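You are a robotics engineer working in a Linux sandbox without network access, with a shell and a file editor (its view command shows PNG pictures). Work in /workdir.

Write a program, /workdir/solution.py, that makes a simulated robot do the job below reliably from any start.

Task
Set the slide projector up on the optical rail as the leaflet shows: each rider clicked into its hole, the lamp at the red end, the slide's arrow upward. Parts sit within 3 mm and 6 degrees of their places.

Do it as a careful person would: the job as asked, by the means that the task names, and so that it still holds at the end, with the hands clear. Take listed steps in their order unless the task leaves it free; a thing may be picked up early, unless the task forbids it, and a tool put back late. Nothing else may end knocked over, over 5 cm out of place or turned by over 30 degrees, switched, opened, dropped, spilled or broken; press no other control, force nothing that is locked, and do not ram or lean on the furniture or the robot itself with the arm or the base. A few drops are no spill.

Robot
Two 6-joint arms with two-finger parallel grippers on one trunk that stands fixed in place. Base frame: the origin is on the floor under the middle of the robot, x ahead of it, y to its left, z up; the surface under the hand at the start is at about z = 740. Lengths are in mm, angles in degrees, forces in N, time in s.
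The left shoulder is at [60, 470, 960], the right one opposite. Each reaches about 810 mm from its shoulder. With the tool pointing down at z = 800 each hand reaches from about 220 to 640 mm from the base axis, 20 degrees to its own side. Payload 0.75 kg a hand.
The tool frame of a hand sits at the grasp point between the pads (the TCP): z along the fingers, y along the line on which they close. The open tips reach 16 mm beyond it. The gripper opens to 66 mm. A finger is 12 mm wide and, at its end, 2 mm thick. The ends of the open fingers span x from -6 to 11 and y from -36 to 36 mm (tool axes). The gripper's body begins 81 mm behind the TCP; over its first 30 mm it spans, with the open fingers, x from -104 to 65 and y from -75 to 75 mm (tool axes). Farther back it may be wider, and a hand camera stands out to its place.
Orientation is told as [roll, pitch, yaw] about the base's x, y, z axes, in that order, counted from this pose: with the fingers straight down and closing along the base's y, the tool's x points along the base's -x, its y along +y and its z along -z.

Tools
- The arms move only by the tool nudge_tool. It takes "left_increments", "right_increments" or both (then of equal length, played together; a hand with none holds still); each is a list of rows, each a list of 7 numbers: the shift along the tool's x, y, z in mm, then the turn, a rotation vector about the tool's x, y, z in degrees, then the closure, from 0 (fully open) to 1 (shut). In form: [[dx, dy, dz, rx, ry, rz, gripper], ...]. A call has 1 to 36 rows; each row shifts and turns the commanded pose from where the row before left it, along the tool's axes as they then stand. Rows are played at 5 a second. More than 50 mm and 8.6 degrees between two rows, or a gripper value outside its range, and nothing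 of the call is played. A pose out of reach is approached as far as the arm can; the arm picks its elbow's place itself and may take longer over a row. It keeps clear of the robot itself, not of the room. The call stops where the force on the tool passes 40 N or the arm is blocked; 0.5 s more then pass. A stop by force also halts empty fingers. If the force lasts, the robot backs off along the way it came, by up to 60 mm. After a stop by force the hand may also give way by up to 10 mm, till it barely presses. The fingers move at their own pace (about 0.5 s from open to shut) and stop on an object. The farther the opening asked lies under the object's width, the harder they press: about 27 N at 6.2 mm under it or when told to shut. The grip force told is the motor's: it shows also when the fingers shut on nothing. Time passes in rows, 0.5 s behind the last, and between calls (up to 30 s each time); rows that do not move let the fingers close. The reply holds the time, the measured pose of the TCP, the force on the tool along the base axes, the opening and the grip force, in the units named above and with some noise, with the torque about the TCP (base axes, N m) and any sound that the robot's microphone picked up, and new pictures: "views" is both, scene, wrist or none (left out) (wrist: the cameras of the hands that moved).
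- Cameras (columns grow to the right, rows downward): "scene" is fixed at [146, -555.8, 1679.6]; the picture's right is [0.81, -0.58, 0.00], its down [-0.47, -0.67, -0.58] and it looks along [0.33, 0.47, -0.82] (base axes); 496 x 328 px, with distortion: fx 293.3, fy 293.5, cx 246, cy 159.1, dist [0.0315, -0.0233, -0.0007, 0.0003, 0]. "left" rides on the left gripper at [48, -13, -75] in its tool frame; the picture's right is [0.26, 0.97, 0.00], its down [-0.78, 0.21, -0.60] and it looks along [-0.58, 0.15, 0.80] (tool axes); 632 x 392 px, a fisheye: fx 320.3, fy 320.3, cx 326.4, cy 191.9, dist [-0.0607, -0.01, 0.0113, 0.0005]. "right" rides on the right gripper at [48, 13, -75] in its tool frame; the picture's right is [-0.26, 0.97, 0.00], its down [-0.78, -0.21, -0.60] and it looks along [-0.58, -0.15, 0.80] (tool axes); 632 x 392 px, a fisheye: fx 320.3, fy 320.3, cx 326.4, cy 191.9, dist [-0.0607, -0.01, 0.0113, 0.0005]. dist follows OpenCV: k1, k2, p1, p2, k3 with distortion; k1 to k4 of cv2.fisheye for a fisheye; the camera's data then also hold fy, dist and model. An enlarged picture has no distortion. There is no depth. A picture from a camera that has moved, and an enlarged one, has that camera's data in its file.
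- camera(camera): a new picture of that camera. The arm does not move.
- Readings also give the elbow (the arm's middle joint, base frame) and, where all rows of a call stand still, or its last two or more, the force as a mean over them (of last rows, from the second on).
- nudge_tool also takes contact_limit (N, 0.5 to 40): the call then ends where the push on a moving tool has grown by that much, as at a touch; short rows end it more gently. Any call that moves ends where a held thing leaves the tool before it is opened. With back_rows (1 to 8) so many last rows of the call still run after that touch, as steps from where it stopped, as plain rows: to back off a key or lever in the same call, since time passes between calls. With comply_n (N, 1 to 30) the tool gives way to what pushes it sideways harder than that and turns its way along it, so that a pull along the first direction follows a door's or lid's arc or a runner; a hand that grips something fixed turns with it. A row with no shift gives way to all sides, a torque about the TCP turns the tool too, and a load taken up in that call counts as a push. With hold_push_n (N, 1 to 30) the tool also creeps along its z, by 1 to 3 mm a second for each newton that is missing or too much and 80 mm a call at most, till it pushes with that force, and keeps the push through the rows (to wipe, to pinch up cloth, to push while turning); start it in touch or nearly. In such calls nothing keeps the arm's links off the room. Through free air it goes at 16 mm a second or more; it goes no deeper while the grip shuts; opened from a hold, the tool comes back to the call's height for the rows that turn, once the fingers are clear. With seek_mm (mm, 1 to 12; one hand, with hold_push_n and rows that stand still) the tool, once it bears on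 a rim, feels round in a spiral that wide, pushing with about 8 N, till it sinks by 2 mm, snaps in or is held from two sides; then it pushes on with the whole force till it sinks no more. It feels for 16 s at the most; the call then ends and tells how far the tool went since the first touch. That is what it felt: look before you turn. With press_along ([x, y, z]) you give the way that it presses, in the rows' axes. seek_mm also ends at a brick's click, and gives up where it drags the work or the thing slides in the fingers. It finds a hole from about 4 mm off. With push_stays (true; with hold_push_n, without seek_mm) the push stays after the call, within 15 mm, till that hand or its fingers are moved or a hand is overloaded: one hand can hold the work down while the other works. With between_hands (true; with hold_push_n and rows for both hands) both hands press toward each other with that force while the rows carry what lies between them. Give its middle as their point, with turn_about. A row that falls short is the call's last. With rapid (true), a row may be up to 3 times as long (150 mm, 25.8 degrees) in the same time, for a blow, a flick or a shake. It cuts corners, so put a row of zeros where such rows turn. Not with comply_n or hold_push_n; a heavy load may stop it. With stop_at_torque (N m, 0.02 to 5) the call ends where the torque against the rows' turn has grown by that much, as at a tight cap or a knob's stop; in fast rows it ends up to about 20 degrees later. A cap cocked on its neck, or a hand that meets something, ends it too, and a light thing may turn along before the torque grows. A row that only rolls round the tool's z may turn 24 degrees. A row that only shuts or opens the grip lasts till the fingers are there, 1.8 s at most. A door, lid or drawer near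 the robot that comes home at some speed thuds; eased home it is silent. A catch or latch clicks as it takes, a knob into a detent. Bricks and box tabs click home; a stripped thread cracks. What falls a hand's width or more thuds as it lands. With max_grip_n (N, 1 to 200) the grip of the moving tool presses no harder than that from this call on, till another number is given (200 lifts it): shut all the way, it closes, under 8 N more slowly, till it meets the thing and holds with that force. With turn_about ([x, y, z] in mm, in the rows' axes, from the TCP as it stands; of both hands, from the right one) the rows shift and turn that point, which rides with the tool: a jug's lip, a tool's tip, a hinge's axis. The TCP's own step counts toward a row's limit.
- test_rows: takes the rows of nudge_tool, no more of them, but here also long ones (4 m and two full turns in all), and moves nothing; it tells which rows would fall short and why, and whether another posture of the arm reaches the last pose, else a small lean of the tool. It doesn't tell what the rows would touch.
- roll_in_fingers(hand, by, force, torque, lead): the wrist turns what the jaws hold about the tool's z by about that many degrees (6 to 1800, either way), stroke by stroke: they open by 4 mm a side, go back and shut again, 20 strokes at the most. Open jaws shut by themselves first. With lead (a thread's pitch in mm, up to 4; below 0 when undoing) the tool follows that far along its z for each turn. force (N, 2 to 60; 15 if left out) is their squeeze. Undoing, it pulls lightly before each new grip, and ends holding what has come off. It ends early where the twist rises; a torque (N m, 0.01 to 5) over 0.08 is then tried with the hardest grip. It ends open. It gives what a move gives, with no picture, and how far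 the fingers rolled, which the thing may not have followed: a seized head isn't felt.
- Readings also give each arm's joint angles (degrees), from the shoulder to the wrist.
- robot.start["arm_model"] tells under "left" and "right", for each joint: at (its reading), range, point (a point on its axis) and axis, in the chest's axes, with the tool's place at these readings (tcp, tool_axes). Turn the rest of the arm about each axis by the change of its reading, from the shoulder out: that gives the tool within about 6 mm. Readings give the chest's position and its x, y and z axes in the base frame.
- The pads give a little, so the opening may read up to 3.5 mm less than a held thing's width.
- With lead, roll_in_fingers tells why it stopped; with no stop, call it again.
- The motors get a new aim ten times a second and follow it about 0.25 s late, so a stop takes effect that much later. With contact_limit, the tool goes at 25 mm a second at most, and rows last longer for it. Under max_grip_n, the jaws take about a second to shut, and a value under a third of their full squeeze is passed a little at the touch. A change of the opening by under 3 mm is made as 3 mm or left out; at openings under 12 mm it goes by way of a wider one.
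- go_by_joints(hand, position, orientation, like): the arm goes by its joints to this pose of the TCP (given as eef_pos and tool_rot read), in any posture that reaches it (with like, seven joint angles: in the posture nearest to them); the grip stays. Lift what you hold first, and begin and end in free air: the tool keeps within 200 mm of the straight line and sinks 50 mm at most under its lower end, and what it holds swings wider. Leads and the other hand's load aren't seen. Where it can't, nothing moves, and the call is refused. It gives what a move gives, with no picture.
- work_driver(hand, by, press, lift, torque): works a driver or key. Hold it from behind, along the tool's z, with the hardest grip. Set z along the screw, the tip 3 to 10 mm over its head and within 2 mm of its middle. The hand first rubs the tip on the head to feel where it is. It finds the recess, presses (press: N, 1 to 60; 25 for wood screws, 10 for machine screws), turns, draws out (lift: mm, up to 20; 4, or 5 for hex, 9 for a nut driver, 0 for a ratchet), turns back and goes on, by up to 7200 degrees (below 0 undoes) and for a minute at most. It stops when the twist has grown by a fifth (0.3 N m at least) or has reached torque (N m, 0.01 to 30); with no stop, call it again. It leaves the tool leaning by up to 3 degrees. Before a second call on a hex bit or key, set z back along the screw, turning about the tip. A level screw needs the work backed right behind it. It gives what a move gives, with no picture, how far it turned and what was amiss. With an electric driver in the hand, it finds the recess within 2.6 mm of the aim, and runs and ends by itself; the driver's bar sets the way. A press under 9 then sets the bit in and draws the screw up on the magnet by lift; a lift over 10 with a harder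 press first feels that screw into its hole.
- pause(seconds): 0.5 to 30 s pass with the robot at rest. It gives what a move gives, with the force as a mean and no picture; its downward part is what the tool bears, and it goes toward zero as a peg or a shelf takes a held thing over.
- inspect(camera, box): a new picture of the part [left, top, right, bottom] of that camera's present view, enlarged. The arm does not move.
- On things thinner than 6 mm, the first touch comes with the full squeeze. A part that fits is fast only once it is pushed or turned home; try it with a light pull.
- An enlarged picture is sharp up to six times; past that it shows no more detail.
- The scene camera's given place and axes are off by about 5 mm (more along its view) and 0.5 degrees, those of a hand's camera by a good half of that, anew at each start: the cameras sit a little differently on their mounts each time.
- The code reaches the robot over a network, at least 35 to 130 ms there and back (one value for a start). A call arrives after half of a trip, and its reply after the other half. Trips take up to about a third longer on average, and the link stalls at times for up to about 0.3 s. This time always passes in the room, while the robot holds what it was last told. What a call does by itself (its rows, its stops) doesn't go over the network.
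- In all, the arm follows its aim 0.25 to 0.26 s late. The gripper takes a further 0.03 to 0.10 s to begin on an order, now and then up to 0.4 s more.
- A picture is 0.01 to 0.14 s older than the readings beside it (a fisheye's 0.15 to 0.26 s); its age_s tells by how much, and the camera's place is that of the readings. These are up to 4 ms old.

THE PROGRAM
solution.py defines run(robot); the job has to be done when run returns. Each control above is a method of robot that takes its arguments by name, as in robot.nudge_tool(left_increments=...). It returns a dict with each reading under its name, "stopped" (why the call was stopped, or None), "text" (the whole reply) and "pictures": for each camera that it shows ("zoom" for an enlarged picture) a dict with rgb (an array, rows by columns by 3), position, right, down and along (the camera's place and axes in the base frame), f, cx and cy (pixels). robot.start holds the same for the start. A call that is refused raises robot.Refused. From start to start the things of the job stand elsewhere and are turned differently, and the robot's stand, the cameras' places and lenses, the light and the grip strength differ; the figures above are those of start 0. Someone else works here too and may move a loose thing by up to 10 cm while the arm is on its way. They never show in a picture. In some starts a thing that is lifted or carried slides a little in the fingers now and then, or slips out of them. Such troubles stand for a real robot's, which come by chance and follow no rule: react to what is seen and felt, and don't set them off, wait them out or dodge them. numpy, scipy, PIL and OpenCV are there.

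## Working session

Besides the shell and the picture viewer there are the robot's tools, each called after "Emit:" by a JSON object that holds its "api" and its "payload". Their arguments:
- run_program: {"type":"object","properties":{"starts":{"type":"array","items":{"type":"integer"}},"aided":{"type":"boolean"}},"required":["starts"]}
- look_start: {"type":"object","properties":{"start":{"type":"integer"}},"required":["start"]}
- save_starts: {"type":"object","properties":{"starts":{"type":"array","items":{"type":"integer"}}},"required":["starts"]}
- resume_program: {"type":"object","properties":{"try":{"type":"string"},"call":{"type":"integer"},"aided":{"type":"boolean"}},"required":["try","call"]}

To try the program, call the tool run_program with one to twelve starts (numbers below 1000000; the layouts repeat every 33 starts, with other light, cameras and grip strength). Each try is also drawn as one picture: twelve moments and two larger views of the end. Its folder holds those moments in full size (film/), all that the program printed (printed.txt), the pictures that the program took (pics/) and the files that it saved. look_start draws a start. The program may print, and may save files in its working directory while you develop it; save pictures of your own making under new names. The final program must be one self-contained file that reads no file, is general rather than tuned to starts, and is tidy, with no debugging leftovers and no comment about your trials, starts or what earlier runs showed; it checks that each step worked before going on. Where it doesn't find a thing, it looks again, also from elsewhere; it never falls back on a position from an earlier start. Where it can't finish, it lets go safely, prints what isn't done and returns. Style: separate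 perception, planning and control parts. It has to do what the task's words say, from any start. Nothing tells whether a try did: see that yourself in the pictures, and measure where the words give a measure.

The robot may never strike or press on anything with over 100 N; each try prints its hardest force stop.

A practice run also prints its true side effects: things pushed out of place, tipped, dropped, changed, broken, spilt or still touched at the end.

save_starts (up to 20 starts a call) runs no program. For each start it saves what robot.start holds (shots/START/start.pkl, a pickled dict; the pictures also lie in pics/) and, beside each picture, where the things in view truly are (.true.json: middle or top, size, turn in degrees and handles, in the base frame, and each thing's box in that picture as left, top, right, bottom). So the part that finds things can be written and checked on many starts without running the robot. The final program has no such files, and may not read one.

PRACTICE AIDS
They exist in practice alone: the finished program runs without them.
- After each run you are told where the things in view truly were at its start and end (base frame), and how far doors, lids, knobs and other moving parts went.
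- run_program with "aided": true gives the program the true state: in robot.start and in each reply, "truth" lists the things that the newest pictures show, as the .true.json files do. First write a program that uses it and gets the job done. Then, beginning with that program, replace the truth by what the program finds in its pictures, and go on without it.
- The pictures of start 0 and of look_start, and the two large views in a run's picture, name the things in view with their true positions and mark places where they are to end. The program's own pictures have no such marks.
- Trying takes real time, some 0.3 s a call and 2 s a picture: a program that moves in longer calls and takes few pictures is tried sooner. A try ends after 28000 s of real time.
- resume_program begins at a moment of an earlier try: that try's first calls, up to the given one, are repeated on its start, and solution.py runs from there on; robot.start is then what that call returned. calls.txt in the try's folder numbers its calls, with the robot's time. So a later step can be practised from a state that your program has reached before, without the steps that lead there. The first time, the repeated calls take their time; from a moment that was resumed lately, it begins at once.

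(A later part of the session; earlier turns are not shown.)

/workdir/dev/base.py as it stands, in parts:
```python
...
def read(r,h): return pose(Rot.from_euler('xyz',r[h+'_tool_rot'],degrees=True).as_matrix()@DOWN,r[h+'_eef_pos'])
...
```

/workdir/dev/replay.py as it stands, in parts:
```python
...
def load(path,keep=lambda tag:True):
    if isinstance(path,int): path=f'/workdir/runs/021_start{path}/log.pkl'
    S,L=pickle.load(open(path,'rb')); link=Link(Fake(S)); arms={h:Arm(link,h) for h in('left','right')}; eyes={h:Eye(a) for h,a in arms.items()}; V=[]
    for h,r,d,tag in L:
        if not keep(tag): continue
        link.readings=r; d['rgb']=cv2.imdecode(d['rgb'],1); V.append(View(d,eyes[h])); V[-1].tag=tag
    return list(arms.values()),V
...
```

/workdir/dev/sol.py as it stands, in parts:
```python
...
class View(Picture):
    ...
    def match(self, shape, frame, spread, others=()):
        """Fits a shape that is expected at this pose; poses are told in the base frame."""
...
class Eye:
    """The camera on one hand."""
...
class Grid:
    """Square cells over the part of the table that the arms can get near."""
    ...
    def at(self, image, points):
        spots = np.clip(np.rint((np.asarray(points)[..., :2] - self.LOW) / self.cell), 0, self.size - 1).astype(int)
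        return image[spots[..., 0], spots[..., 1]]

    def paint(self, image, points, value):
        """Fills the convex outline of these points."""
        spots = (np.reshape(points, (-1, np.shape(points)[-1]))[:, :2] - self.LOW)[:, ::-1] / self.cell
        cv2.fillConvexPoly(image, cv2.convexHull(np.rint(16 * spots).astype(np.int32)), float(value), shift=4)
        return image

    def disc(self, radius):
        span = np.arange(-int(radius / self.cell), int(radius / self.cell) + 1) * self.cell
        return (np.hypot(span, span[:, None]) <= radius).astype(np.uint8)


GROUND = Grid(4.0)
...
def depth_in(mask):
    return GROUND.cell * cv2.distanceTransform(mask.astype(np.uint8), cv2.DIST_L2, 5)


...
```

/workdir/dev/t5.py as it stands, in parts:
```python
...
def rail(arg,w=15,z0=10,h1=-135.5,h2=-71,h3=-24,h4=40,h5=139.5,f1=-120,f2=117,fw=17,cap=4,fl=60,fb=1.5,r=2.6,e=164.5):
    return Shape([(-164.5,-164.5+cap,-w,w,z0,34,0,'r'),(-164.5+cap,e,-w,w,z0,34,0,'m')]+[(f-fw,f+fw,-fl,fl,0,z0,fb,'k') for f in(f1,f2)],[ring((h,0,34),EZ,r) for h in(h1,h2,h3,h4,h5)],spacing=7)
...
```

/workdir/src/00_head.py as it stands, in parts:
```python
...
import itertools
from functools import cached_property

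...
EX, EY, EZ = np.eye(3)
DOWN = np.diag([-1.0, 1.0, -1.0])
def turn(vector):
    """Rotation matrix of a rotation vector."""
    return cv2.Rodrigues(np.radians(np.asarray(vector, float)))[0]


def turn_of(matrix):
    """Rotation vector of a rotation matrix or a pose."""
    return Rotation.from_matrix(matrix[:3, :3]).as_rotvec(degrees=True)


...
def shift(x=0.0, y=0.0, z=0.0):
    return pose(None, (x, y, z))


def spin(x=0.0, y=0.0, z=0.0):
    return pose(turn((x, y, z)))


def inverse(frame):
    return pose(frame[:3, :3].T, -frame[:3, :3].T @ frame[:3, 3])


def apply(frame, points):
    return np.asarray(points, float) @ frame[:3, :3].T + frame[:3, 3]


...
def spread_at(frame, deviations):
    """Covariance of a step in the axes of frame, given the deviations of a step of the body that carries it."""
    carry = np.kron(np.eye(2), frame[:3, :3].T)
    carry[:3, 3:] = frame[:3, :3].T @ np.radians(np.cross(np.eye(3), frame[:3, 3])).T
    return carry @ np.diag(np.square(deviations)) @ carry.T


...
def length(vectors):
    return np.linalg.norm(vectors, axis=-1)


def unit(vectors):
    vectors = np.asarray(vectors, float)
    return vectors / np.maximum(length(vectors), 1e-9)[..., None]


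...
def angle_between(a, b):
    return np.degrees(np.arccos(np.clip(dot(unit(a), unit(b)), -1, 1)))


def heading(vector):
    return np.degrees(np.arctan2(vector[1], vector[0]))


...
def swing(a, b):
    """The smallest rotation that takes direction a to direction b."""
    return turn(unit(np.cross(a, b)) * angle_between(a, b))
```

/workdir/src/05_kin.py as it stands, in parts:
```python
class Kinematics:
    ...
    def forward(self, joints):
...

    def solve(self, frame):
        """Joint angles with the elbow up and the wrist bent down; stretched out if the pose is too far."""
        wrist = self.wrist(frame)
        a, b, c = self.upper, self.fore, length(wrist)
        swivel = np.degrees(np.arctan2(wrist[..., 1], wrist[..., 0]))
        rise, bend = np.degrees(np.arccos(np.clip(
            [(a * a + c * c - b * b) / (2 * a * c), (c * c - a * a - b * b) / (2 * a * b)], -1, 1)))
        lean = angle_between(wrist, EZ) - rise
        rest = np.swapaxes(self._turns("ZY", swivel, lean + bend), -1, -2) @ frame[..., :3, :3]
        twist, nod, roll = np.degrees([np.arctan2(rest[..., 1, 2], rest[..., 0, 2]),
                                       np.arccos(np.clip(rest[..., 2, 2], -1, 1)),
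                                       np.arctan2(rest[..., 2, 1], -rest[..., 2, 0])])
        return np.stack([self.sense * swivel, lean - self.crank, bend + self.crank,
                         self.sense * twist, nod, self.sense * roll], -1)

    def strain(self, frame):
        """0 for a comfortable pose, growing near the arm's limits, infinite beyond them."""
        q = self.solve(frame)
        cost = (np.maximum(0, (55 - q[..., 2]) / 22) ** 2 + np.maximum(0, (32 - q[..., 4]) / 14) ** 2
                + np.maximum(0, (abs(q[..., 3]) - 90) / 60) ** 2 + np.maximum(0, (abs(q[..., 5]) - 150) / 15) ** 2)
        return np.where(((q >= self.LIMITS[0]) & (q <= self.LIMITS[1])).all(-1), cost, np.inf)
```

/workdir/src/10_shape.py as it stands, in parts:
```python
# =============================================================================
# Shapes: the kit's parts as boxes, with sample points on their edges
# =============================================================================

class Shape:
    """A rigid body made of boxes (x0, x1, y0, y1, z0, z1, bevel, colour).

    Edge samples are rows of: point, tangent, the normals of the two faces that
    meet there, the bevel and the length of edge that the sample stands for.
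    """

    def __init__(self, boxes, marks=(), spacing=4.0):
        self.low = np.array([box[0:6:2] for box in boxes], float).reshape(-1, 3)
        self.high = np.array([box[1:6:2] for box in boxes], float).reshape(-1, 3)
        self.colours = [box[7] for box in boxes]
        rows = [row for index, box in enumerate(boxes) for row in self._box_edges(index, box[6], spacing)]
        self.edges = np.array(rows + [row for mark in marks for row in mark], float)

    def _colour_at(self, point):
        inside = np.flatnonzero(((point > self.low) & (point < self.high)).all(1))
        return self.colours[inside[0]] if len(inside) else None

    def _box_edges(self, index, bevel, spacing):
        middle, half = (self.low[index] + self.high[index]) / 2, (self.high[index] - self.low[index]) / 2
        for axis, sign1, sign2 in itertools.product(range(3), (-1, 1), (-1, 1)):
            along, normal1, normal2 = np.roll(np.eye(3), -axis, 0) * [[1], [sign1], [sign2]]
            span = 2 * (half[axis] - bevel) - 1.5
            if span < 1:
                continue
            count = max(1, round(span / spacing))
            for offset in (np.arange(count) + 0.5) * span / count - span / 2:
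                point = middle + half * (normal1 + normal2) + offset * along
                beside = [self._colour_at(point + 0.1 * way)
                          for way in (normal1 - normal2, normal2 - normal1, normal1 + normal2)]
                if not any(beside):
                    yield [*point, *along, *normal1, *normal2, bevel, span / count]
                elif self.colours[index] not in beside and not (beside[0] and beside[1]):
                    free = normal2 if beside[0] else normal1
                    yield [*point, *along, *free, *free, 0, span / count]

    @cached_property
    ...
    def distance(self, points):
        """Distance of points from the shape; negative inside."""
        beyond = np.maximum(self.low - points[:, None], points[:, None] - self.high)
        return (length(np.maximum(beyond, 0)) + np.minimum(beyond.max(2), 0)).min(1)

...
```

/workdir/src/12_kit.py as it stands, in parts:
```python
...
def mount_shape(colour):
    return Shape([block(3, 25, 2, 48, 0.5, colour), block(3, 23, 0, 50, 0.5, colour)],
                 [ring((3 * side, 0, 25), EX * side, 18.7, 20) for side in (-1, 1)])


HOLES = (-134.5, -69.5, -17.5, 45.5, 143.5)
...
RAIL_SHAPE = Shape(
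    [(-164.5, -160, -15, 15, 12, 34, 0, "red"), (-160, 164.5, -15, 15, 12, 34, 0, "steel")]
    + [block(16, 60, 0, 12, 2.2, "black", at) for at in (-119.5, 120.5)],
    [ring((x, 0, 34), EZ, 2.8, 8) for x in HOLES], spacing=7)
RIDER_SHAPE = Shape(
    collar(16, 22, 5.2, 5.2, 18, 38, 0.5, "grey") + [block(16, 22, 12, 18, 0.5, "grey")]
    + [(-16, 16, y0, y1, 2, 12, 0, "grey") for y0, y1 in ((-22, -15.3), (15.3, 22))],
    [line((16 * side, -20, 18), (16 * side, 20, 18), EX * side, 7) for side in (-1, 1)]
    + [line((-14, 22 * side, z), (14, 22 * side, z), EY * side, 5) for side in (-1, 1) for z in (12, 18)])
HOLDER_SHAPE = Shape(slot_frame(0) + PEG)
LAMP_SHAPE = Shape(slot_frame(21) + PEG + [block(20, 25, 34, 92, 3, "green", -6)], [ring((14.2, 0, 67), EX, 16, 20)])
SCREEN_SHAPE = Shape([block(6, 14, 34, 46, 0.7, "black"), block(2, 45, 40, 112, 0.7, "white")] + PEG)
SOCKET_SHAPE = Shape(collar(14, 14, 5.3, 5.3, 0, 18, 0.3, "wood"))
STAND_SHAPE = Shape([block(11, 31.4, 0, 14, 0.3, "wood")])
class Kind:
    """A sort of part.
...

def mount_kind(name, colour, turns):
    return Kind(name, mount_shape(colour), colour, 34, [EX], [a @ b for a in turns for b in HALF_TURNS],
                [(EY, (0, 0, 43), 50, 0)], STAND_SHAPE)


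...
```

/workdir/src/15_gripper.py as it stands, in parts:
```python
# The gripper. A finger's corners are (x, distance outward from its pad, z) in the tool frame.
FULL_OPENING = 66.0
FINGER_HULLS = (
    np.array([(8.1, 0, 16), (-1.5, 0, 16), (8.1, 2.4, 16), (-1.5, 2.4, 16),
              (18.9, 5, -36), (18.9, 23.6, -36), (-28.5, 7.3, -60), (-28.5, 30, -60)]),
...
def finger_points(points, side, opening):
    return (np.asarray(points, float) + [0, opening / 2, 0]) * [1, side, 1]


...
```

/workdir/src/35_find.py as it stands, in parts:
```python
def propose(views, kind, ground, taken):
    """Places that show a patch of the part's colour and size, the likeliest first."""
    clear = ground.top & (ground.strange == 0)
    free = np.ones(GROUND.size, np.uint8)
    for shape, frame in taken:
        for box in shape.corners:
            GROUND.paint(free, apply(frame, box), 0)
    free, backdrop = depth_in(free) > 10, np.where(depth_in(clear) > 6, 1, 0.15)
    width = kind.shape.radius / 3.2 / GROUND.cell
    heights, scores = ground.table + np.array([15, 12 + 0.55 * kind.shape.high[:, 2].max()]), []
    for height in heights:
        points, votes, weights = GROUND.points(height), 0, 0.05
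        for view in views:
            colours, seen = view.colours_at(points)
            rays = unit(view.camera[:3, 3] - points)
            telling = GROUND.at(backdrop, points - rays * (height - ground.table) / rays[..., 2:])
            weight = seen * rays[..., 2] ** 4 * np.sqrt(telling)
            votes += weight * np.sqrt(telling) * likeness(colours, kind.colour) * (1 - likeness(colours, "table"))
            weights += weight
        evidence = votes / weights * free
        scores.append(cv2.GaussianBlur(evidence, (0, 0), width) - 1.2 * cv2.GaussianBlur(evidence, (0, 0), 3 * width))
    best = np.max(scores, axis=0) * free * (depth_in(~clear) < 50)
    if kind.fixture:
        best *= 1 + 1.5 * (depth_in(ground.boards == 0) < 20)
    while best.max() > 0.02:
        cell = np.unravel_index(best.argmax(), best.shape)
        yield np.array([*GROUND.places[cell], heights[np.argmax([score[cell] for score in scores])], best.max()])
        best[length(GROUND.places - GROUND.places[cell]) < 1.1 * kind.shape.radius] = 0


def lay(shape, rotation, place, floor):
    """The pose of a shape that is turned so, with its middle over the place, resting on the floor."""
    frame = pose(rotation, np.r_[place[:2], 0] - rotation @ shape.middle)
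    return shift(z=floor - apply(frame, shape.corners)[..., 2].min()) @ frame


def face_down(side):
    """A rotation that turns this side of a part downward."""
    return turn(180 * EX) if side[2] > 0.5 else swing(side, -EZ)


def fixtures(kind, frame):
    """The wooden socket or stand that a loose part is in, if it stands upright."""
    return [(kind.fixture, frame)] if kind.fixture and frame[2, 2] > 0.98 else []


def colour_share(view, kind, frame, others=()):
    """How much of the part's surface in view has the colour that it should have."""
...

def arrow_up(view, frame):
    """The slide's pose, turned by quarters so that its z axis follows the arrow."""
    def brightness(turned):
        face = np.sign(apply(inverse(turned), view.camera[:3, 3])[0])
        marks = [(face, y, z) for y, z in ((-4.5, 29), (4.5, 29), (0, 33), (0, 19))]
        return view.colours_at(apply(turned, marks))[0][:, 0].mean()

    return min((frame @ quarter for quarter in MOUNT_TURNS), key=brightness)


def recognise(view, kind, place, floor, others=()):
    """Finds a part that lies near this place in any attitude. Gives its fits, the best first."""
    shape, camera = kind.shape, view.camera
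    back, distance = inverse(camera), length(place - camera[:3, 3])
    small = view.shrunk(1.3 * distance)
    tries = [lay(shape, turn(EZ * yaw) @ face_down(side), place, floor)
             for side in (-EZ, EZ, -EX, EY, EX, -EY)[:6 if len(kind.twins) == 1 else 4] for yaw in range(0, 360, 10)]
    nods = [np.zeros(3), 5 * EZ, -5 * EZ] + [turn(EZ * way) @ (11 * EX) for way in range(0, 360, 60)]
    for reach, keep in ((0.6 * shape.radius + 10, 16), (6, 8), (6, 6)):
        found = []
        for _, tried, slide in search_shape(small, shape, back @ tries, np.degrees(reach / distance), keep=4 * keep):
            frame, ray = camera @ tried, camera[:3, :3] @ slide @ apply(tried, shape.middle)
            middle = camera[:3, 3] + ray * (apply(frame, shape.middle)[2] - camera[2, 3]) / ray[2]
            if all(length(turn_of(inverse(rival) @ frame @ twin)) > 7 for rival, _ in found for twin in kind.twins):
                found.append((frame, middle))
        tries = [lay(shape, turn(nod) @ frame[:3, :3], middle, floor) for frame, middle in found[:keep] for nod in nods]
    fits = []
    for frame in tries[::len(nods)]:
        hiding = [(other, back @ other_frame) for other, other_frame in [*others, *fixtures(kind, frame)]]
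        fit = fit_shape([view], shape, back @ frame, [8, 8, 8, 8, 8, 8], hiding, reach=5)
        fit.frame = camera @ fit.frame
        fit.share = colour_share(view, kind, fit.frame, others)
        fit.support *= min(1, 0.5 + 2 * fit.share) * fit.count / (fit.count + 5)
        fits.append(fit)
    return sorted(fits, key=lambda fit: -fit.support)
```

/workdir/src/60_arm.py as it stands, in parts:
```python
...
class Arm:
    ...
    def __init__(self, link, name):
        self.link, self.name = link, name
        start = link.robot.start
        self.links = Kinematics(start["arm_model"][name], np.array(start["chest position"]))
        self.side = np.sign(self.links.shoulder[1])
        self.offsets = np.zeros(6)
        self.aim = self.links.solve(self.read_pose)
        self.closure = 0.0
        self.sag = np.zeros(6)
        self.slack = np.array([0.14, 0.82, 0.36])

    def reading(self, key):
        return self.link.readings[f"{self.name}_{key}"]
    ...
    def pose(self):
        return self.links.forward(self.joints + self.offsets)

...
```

```bash
cd /workdir && python3 - <<'E'
p='src/12_kit.py'; s=open(p).read()
a=s.index('def mount_kind')
s=s[:a]+'''def mount_kind(name, colour):
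    pinches = [(quarter[:3, 1], apply(quarter, (x, 0, 42)), 50, abs(x) / 2) for quarter in QUARTERS for x in (-4, 0, 4)]
    return Kind(name, mount_shape(colour), colour, 34, [EX, -EX], [a @ b for a in QUARTERS for b in HALF_TURNS],
                pinches, STAND_SHAPE)


HALF_TURNS = [spin(), spin(z=180)]
QUARTERS = [shift(z=25) @ spin(x=angle) @ shift(z=-25) for angle in (0, 90, 180, 270)]
RAIL = Kind("rail", RAIL_SHAPE, "red", 0, [], [spin()],
            [(EY, (x, 0, 21), 30, (x / 50) ** 2) for x in (-80, -40, 0, 40, 80)])
RIDER = Kind("rider", RIDER_SHAPE, "grey", 12, [-EZ, EX, -EX, EY, -EY], HALF_TURNS,
             [(EY, (0, 0, 26), 44, 0), (EX, (0, 0, 26), 32, 0.2)])
LAMP = Kind("lamp", LAMP_SHAPE, "green", 20, [-EX, EZ], [spin()],
            [(EY, (x, 0, z), 50, cost) for x, z, cost in ((-4, 62, 0), (-4, 75, 0.1), (3, 83, 0.4), (-14, 50, 0.4))]
            + [(EY, (21, 0, 58), 60, 1.5), (EX, (-6, 0, 83), 40, 0.6)]
            + [(EX, (-6, y, 83), 40, 0.8) for y in (-14, 14)] + [(EX, (1, y, 40), 54, 1.2) for y in (-18, 18)]
            + [(EZ, (3, y, 63), 58, 1.8) for y in (-17, 17)])
HOLDER = Kind("holder", HOLDER_SHAPE, "black", 20, [EX, -EX], HALF_TURNS,
              [(EX, (0, 0, 39), 14, 0), (EY, (0, 0, 55), 60, 2)]
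              + [(EY, (0, y, 64), 9, 1.2) for y in (-25.5, 25.5)], SOCKET_SHAPE)
SCREEN = Kind("screen", SCREEN_SHAPE, "white", 20, [EX, -EX], HALF_TURNS,
              [(EX, (0, 0, 78), 4, 0), (EY, (0, 0, 27), 10, 1)], SOCKET_SHAPE)
FILTER = mount_kind("yellow filter", "yellow")
CONDENSER = mount_kind("blue lens", "blue")
SLIDE = mount_kind("slide", "orange")
OBJECTIVE = mount_kind("red lens", "red")
'''
open(p,'w').write(s)

p='src/10_shape.py'; s=open(p).read()
s=s.replace('''    def _colour_at(self''','''    @classmethod
    def joined(cls, pieces):
        """One shape out of several (shape, pose) that stand square to each other."""
        whole = cls([])
        corners = np.vstack([apply(frame, shape.corners) for shape, frame in pieces])
        whole.low, whole.high = corners.min(1), corners.max(1)
        whole.edges = np.vstack([np.hstack([apply(frame, shape.edges[:, :3]),
                                            shape.edges[:, 3:12] @ np.kron(np.eye(3), frame[:3, :3].T),
                                            shape.edges[:, 12:]]) for shape, frame in pieces])
        return whole

    def _colour_at(self''')
open(p,'w').write(s)

p='src/35_find.py'; s=open(p).read()
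s=s.replace('''    for frame in tries[::len(nods)]:
        hiding''','''    for frame in tries[::len(nods)]:
        frame, wobble = max((frame @ twin for twin in kind.twins), key=lambda twin: twin[2, 2]), 8
        if fixtures(kind, frame):
            frame, wobble = lay(shape, swing(frame[:3, 2], EZ) @ frame[:3, :3], apply(frame, shape.middle), floor), 2
        hiding''').replace("[8, 8, 8, 8, 8, 8]","[8, 8, 8, wobble, wobble, 8]")
s=s.replace('''        fit.share = colour_share(view, kind, fit.frame, others)
        fit.support *= min(1, 0.5 + 2 * fit.share) * fit.count / (fit.count + 5)
        fits.append(fit)
    return sorted(fits, key=lambda fit: -fit.support)
''','''        fits.append((belief(view, kind, fit, others), fit.frame))
    score, frame = max(fits, key=lambda entry: entry[0])
    return score, arrow_up(view, frame) if kind is SLIDE else frame
''').replace("Gives its fits, the best first.","Gives the belief in it and its pose.")
s=s.replace('''def arrow_up''','''def belief(view, kind, fit, others=()):
    """How well edges and colour bear out a fit: over CONVINCING for a right one."""
    return fit.support * fit.count / (fit.count + 5) * min(1, 0.4 + 2.5 * colour_share(view, kind, fit.frame, others))


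def arrow_up''')
s=s.replace(", best.max()])","])")
s="CONVINCING = 0.58\n\n\n"+s
s+='''

def find_rail(view, table, guesses, wobble):
    """The rail's best fit near these poses, for a camera that may be turned by wobble degrees."""
    fits = []
    for guess in guesses:
        spread = np.diag(np.square([8, 8, 1, 0.1, 0.1, 3])) + spread_at(
            inverse(view.camera) @ guess, wobble * np.array([1.5, 1.5, 4, 1, 1, 1]))
        fits.append(view.match(RAIL_SHAPE, guess, spread))
    return max(fits, key=lambda fit: fit.support * fit.count / (fit.count + 30)
               + 0.3 * colour_share(view, RAIL, fit.frame))
'''
open(p,'w').write(s)

p='src/15_gripper.py'; s=open(p).read()
s=s.replace('''FULL_OPENING = 66.0
''','''FULL_OPENING = 66.0
PAD = np.array([3.3, 0.0, 12.0])
''')
s+='''

def finger_skin(depths, opening, count, margin=0.0):
    """Points on the inner and outer faces of both fingers, at these distances from their tips."""
    points = [(x, y, 16 - depth) for depth in depths for y in (0.096 * depth, min(2.4 + 0.41 * depth, 31))
              for x in np.linspace(-1.5 - 0.355 * depth - margin, 8.1 + 0.22 * depth + margin, count)]
    return np.vstack([finger_points(points, side, opening) for side in (-1, 1)])


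def gripper_skin(opening):
    """Points all over the fingers, the gripper's body and the wrist."""
    body = [(x, y, -81) for x in np.linspace(-104, 65, 8) for y in np.linspace(-75, 75, 7)]
    rear = [(x, y, -125) for x in (-104, -20, 65) for y in (-75, 0, 75)]
    wrist = [(x, y, -215) for x in (-45, 45) for y in (-45, 45)]
    return np.vstack([finger_skin((0, 8, 17, 27, 40, 55, 70), opening, 3), body, rear, wrist])


def opening_for(width):
    return min(width + 16, FULL_OPENING)
'''
open(p,'w').write(s)

open('src/40_scene.py','w').write('''# =============================================================================
# The scene: what is known about the parts, and where the leaflet wants them
# =============================================================================

class Part:
    """One part. It is lost, loose, held, or in a seat (turned there by its twist)."""

    def __init__(self, kind):
        self.kind = kind
        self.frame, self.lost = None, True
        self.seat, self.twist = None, None
        self.setbacks = Counter()

    @property
    def middle(self):
        return apply(self.frame, self.kind.shape.middle)

    @property
    def corners(self):
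        return apply(self.frame, self.kind.shape.corners).reshape(-1, 3)


class Seat:
    """The place of one part on the rail; base is the seat of the part that carries it."""

    def __init__(self, kind, station, offset, base=None):
        self.kind, self.base = kind, base
        self.frame = offset if base is None else base.frame @ offset
        self.name = f"{kind.name} at station {station + 1}"

    def accepts(self, kind, twist):
        return (kind is self.kind and (kind is not SLIDE or twist[2, 2] > 0.5)
                and any(np.allclose(twist, twin, atol=1e-6) for twin in kind.twins))


def leaflet():
    """All seats, in the order of the leaflet's steps; stations count from the red end."""
    riders = [Seat(RIDER, i, shift(x, 0, 22)) for i, x in enumerate(HOLES)]
    stems = [Seat(kind, i, shift(z=18), riders[i]) for i, kind in enumerate((LAMP, HOLDER, HOLDER, HOLDER, SCREEN))]
    mounts = [Seat(kind, i, shift(21 if stems[i].kind is LAMP else 0, 0, 42), stems[i])
              for i, kind in enumerate((FILTER, CONDENSER, SLIDE, OBJECTIVE))]
    return riders + stems + mounts


class Scene:
    def __init__(self):
        self.seats = leaflet()
        self.parts = [Part(seat.kind) for seat in self.seats]
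        self.rail = Part(RAIL)
        self.empty_fixtures = []
        self.ground = None

    def occupant(self, seat):
        return next((part for part in self.parts if part.seat is seat), None)

    def is_done(self, seat):
        part = self.occupant(seat)
        return part is not None and seat.accepts(part.kind, part.twist)

    def is_ready(self, seat):
        return seat.base is None or self.is_done(seat.base)

    def loose(self):
        return [part for part in self.parts if not part.lost and part.seat is None]

    def place_rail(self, frame):
        self.rail.frame, self.rail.lost = pose(turn(EZ * heading(frame[:3, 0])), (*frame[:2, 3], self.ground.table)), False
        for part in self.parts:
            if part.seat:
                part.frame = self.rail.frame @ part.seat.frame @ part.twist

    def solids(self, without=None):
        """Shapes and poses of everything that is known to stand on the table, but for one part."""
        parts = [part for part in [self.rail, *self.parts] if not part.lost and part is not without]
        stands = [stand for part in self.loose() if part is not without for stand in fixtures(part.kind, part.frame)]
        return [(part.kind.shape, part.frame) for part in parts] + stands + self.empty_fixtures

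    def neighbours(self, place, without=None):
        return [(shape, frame) for shape, frame in self.solids(without)
                if length(apply(frame, shape.middle) - place) < shape.radius + 90]

    def assembly(self, seat):
        """The rail with all that is on it but this seat's part, as one shape in the seat's frame."""
        pieces = [(part.kind.shape, part.seat.frame @ part.twist) for part in self.parts if part.seat not in (None, seat)]
        return Shape.joined([(shape, inverse(seat.frame) @ frame) for shape, frame in [(RAIL_SHAPE, spin()), *pieces]])
''')

open('src/50_plan.py','w').write('''# =============================================================================
# Planning: grasps, routes, stops on the way, and the rail's place
# =============================================================================

FINE = Grid(2.0)
STAND_OFF = 45.0


class Obstacles:
    """Height maps of the scene, grown by several margins."""

    MARGINS = ((2, 0.3), (6, 2), (12, 5), (18, 12), (26, 20))

    def __init__(self, scene, without=None):
        ground = scene.ground
        heights = GROUND.at(ground.heights, FINE.places)
        boxes = [box for shape, frame in scene.solids(without) for box in apply(frame, shape.corners)]
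        for box in sorted(boxes, key=lambda box: box[:, 2].max()):
            FINE.paint(heights, box, box[:, 2].max())
        self.layers = np.dstack([cv2.dilate(heights, FINE.disc(radius)) + rise for radius, rise in self.MARGINS])
        self.unknown = ground.table + np.minimum(1.5 * depth_in(ground.strange), 260)
        self.table = ground.table

    def cost(self, frames, opening):
        """For each tool pose: 0 in the clear, more near things, infinite where the gripper would touch them."""
        skin = gripper_skin(opening)
        tiers = 2 * (skin[:, 2:] < -15) + np.arange(3)
        costs = []
        for batch in np.array_split(frames, len(frames) // 2000 + 1):
            points = skin @ batch[:, :3, :3].swapaxes(1, 2) + batch[:, None, :3, 3]
            tops = np.take_along_axis(FINE.at(self.layers, points), tiers[None], 2)
            depths = (tops - points[..., 2:]).max(1)
            doubt = np.maximum((GROUND.at(self.unknown, points) - points[..., 2]).max(1), 0) / 20
            costs.append(np.where(depths[:, 0] > 0, np.inf, np.clip(depths[:, 1:] / 4, 0, 1) @ [1.2, 0.4] + doubt))
        return np.concatenate(costs)

    def lift(self, points):
        """How far these points must rise to pass safely over everything."""
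        tops = np.maximum(FINE.at(self.layers, points)[:, -1], GROUND.at(self.unknown, points))
        return max((np.maximum(tops + 12, self.table + 62) - points[:, 2]).max(), 0)


def route(arm, obstacles, end, skin):
    """Tool poses that lead to the end pose, with these points of the tool above all obstacles."""
    links = arm.links
    first, last = links.solve(arm.pose), links.solve(end)
    frames = links.forward(np.linspace(first, last, 2 + int((abs(last - first) / [3, 4, 5, 7, 7, 7]).max())))
    heights = np.array([frame[2, 3] + obstacles.lift(apply(frame, skin)) for frame in frames])
    frames[:, 2, 3] = np.minimum(np.maximum.accumulate(heights), np.maximum.accumulate(heights[::-1])[::-1])
    return [*links.pulled_in(frames), end]


def viewpoint(arm, obstacles, target, bearing, tilt, distance):
    """A tool pose from which the camera sees the target, about from this side and at this slant."""
    mount, outward = arm.eye.mount[:3, 3], heading(target - arm.links.shoulder)
    frames, costs = [], []
    for way, slant, aside in itertools.product(range(-90, 91, 15), range(-10, 41, 10), (15, 25, 35, 45)):
        rotation = turn(EZ * (outward + way)) @ turn(-EY * slant) @ DOWN
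        ray = turn(unit(np.cross(mount, EZ)) * aside) @ EZ
        frames.append(pose(rotation, target - rotation @ (mount + distance * ray)))
        costs.append(((way - bearing) / 25) ** 2 + ((slant - tilt) / 12) ** 2 + ((aside - 22) / 18) ** 2
                     + max(slant + aside - 60, 0) + max(target[2] + 150 - frames[-1][2, 3], 0))
    frames = np.array(frames)
    costs += np.minimum(arm.links.strain(frames) + (3 * obstacles.cost(frames, FULL_OPENING) if obstacles else 0), 1e3)
    return arm.links.pulled_in(frames[costs.argmin()])


@cache
def grasps(kind):
    """For each pinch of a kind, the tool poses (part's frame) at which only the pads touch the part."""
    result = []
    for axis, point, width, _ in kind.pinches:
        tips = finger_skin([0], opening_for(width) - 4, 4, 1.5)
        skin = np.vstack([finger_skin(range(0, 64, 4), opening, 7, 1.5) for opening in (width + 1, opening_for(width))]
                         + [tips - EZ * back for back in range(-1, 60, 4)])
        frames = []
        for across, angle in itertools.product((axis, -axis), np.arange(0, 360, 7.5)):
            along = turn(axis * angle) @ np.roll(axis, 1)
            frame = pose(np.column_stack([np.cross(across, along), across, along]), point) @ shift(*-PAD)
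            if kind.shape.distance(apply(frame, skin)).min() > 0:
                frames.append(frame)
        result.append(np.reshape(frames, (-1, 4, 4)))
    return result


class Hold:
    """A way to hold a part: the arm, the number of the pinch, and the tool's pose in the part's frame."""

    def __init__(self, part, arm, pinch, grasp):
        self.part, self.arm, self.pinch, self.grasp = part, arm, pinch, grasp
        self.width = part.kind.pinches[pinch][2]

    @property
    def cost(self):
        return self.part.kind.pinches[self.pinch][3] + self.part.setbacks[self.arm, self.pinch]


class Stop:
    """A pose at which a part can be let go: on the table, or twisted so in a seat."""

    def __init__(self, frame, seat=None, twist=None):
        self.frame, self.seat, self.twist = frame, seat, twist


def holds_of(part, arms):
    return [Hold(part, arm, pinch, grasp) for arm in arms for pinch, frames in enumerate(grasps(part.kind))
            for grasp in frames]


def hold_costs(holds, frames, obstacles):
    """For each pose of the part and each hold, how hard it is to take or leave the part there."""
    columns = []
    for (arm, _), group in itertools.groupby(holds, key=lambda hold: (hold.arm, hold.pinch)):
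        group = list(group)
        tools = np.array(frames)[:, None] @ np.array([hold.grasp for hold in group])
        slant = angle_between(tools[..., :3, 2], -EZ)
        costs = np.where(slant < 95, (slant / 50) ** 4 + (tools[..., 2, 0] + 0.25) ** 2, np.inf)
        opening = opening_for(group[0].width)
        for term in (lambda frames: arm.links.strain(frames) / 2,
                     lambda frames: arm.links.strain(shift(z=group[0].part.kind.entry + 15) @ frames) / 2,
                     lambda frames: obstacles.cost(frames, opening),
                     lambda frames: obstacles.cost(frames @ shift(z=-0.6 * STAND_OFF), opening) / 3):
            live = costs < 15
            costs[live] += term(tools[live])
            costs[~live] = np.inf
        columns.append(costs)
    return np.hstack(columns)


def seat_stops(scene, part):
    """The free seats that the part fits into, with each twist that fits."""
    twists = {RIDER.entry: HALF_TURNS, HOLDER.entry: [spin(z=90 * i) for i in range(4)]}.get(part.kind.entry, SLIDE.twins)
    return [Stop(scene.rail.frame @ seat.frame @ twist, seat, twist) for seat in scene.seats for twist in twists
            if seat.kind.entry == part.kind.entry and scene.is_ready(seat) and scene.occupant(seat) in (None, part)]


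def table_stops(scene, part, arms, keep_clear=None):
    """Poses at which the part can lie on free, level spots within easy reach."""
    ground, shape = scene.ground, part.kind.shape
    free = (ground.top & (ground.strange == 0) & (ground.plain | (ground.boards == 0))).astype(np.uint8)
    for other, frame in scene.solids(part):
        for box in other.corners:
            GROUND.paint(free, apply(frame, box), 0)
    if keep_clear is not None:
        free[keep_clear] = 0
    room = np.minimum(depth_in(free), 10 + depth_in(ground.boards) + depth_in(ground.boards == 0))
    cramp = np.maximum(shape.radius + 30 - room, 0) + np.where(room < 0.8 * shape.radius + 8, np.inf, 0)
    cramp += np.maximum(110 - depth_in(ground.top), 0)
    stretches = [abs(length(GROUND.places - arm.links.shoulder[:2]) - 470) / 5 for arm in arms]
    stops = []
    for stretch in 2 * [np.maximum(*stretches), *stretches]:
        cell = np.unravel_index((cramp + stretch).argmin(), GROUND.size)
        if np.isfinite(cramp[cell]):
            stops += [Stop(lay(shape, turn(EZ * yaw) @ face_down(side), GROUND.places[cell], ground.heights[cell]))
                      for side in part.kind.sides for yaw in range(0, 360, 30)]
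            cramp[length(GROUND.places - GROUND.places[cell]) < 70] = np.inf
    return stops


class Leg:
    """One carry of a part, and the cost of the whole way that it begins."""

    def __init__(self, cost, hold, stop):
        self.cost, self.hold, self.stop = cost, hold, stop


def plan_carry(scene, part, arms, goals, held=None):
    """The first leg of the cheapest way to one of the goals, by stops at which the grasp is changed."""
    obstacles, holds = Obstacles(scene, part), holds_of(part, arms)
    hold_prices = np.array([hold.cost for hold in holds])
    first_holds = [held] if held else holds
    taking = np.zeros(1) if held else hold_prices + hold_costs(holds, [part.frame], obstacles)[0]
    stops, costs = goals, hold_costs(holds, [goal.frame for goal in goals], obstacles)
    to_go = np.array([length(turn_of(inverse(part.frame) @ goal.frame)) / 180 for goal in goals])
    to_go *= 1.5 if part.kind.fixture else 0.2

    def best_leg():
        leaving = hold_costs(first_holds, [stop.frame for stop in stops], obstacles) if held else costs
        totals = taking + leaving + to_go[:, None]
        row, column = np.unravel_index(totals.argmin(), totals.shape)
        return Leg(totals[row, column], first_holds[column], stops[row])

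    leg = best_leg()
    if leg.cost > taking.min() + (costs + hold_prices + to_go[:, None]).min() + 2.5:
        halts = table_stops(scene, part, arms) + ([] if part.kind is RIDER else seat_stops(scene, part))
        halts = [halt for halt in halts if halt.seat is None or halt.seat not in (goal.seat for goal in goals)
                 or part.kind is LAMP]
        stops, costs = goals + halts, np.vstack([costs, hold_costs(holds, [halt.frame for halt in halts], obstacles)])
        to_go = np.r_[to_go, np.full(len(halts), np.inf)]
        prices = np.array([4 if stop.seat else 2.5 for stop in stops])
        for _ in range(4):
            to_go = np.minimum(to_go, prices + (costs + hold_prices + (costs + to_go[:, None]).min(0)).min(1))
        leg = best_leg()
    return leg
''')

p='src/05_kin.py'; s=open(p).read()
s=s.replace('''    def solve(self, frame):''','''    def pulled_in(self, frame):
        """The pose, drawn level toward the shoulder as far as it lies out of reach."""
        wrist, frame = self.wrist(frame), frame.copy()
        most = np.sqrt(np.maximum((self.upper + self.fore - 4) ** 2 - wrist[..., 2] ** 2, 0))
        frame[..., :2, 3] -= unit(wrist[..., :2]) * np.maximum(length(wrist[..., :2]) - most, 0)[..., None]
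        return frame

    def solve(self, frame):''')
open(p,'w').write(s)
p='src/00_head.py'; s=open(p).read()
s=s.replace("from functools import cached_property","from collections import Counter\nfrom functools import cache, cached_property")
open(p,'w').write(s)
p='src/60_arm.py'; s=open(p).read()
s=s.replace('''        self.slack = np.array([0.14, 0.82, 0.36])
''','''        self.slack = np.array([0.14, 0.82, 0.36])
        self.eye = Eye(self)
''')
open(p,'w').write(s)
E
sed -i 's/eyes={h:Eye(a) for h,a in arms.items()}/eyes={h:a.eye for h,a in arms.items()}/' dev/replay.py
./build.sh
```

```text
(no output)
```

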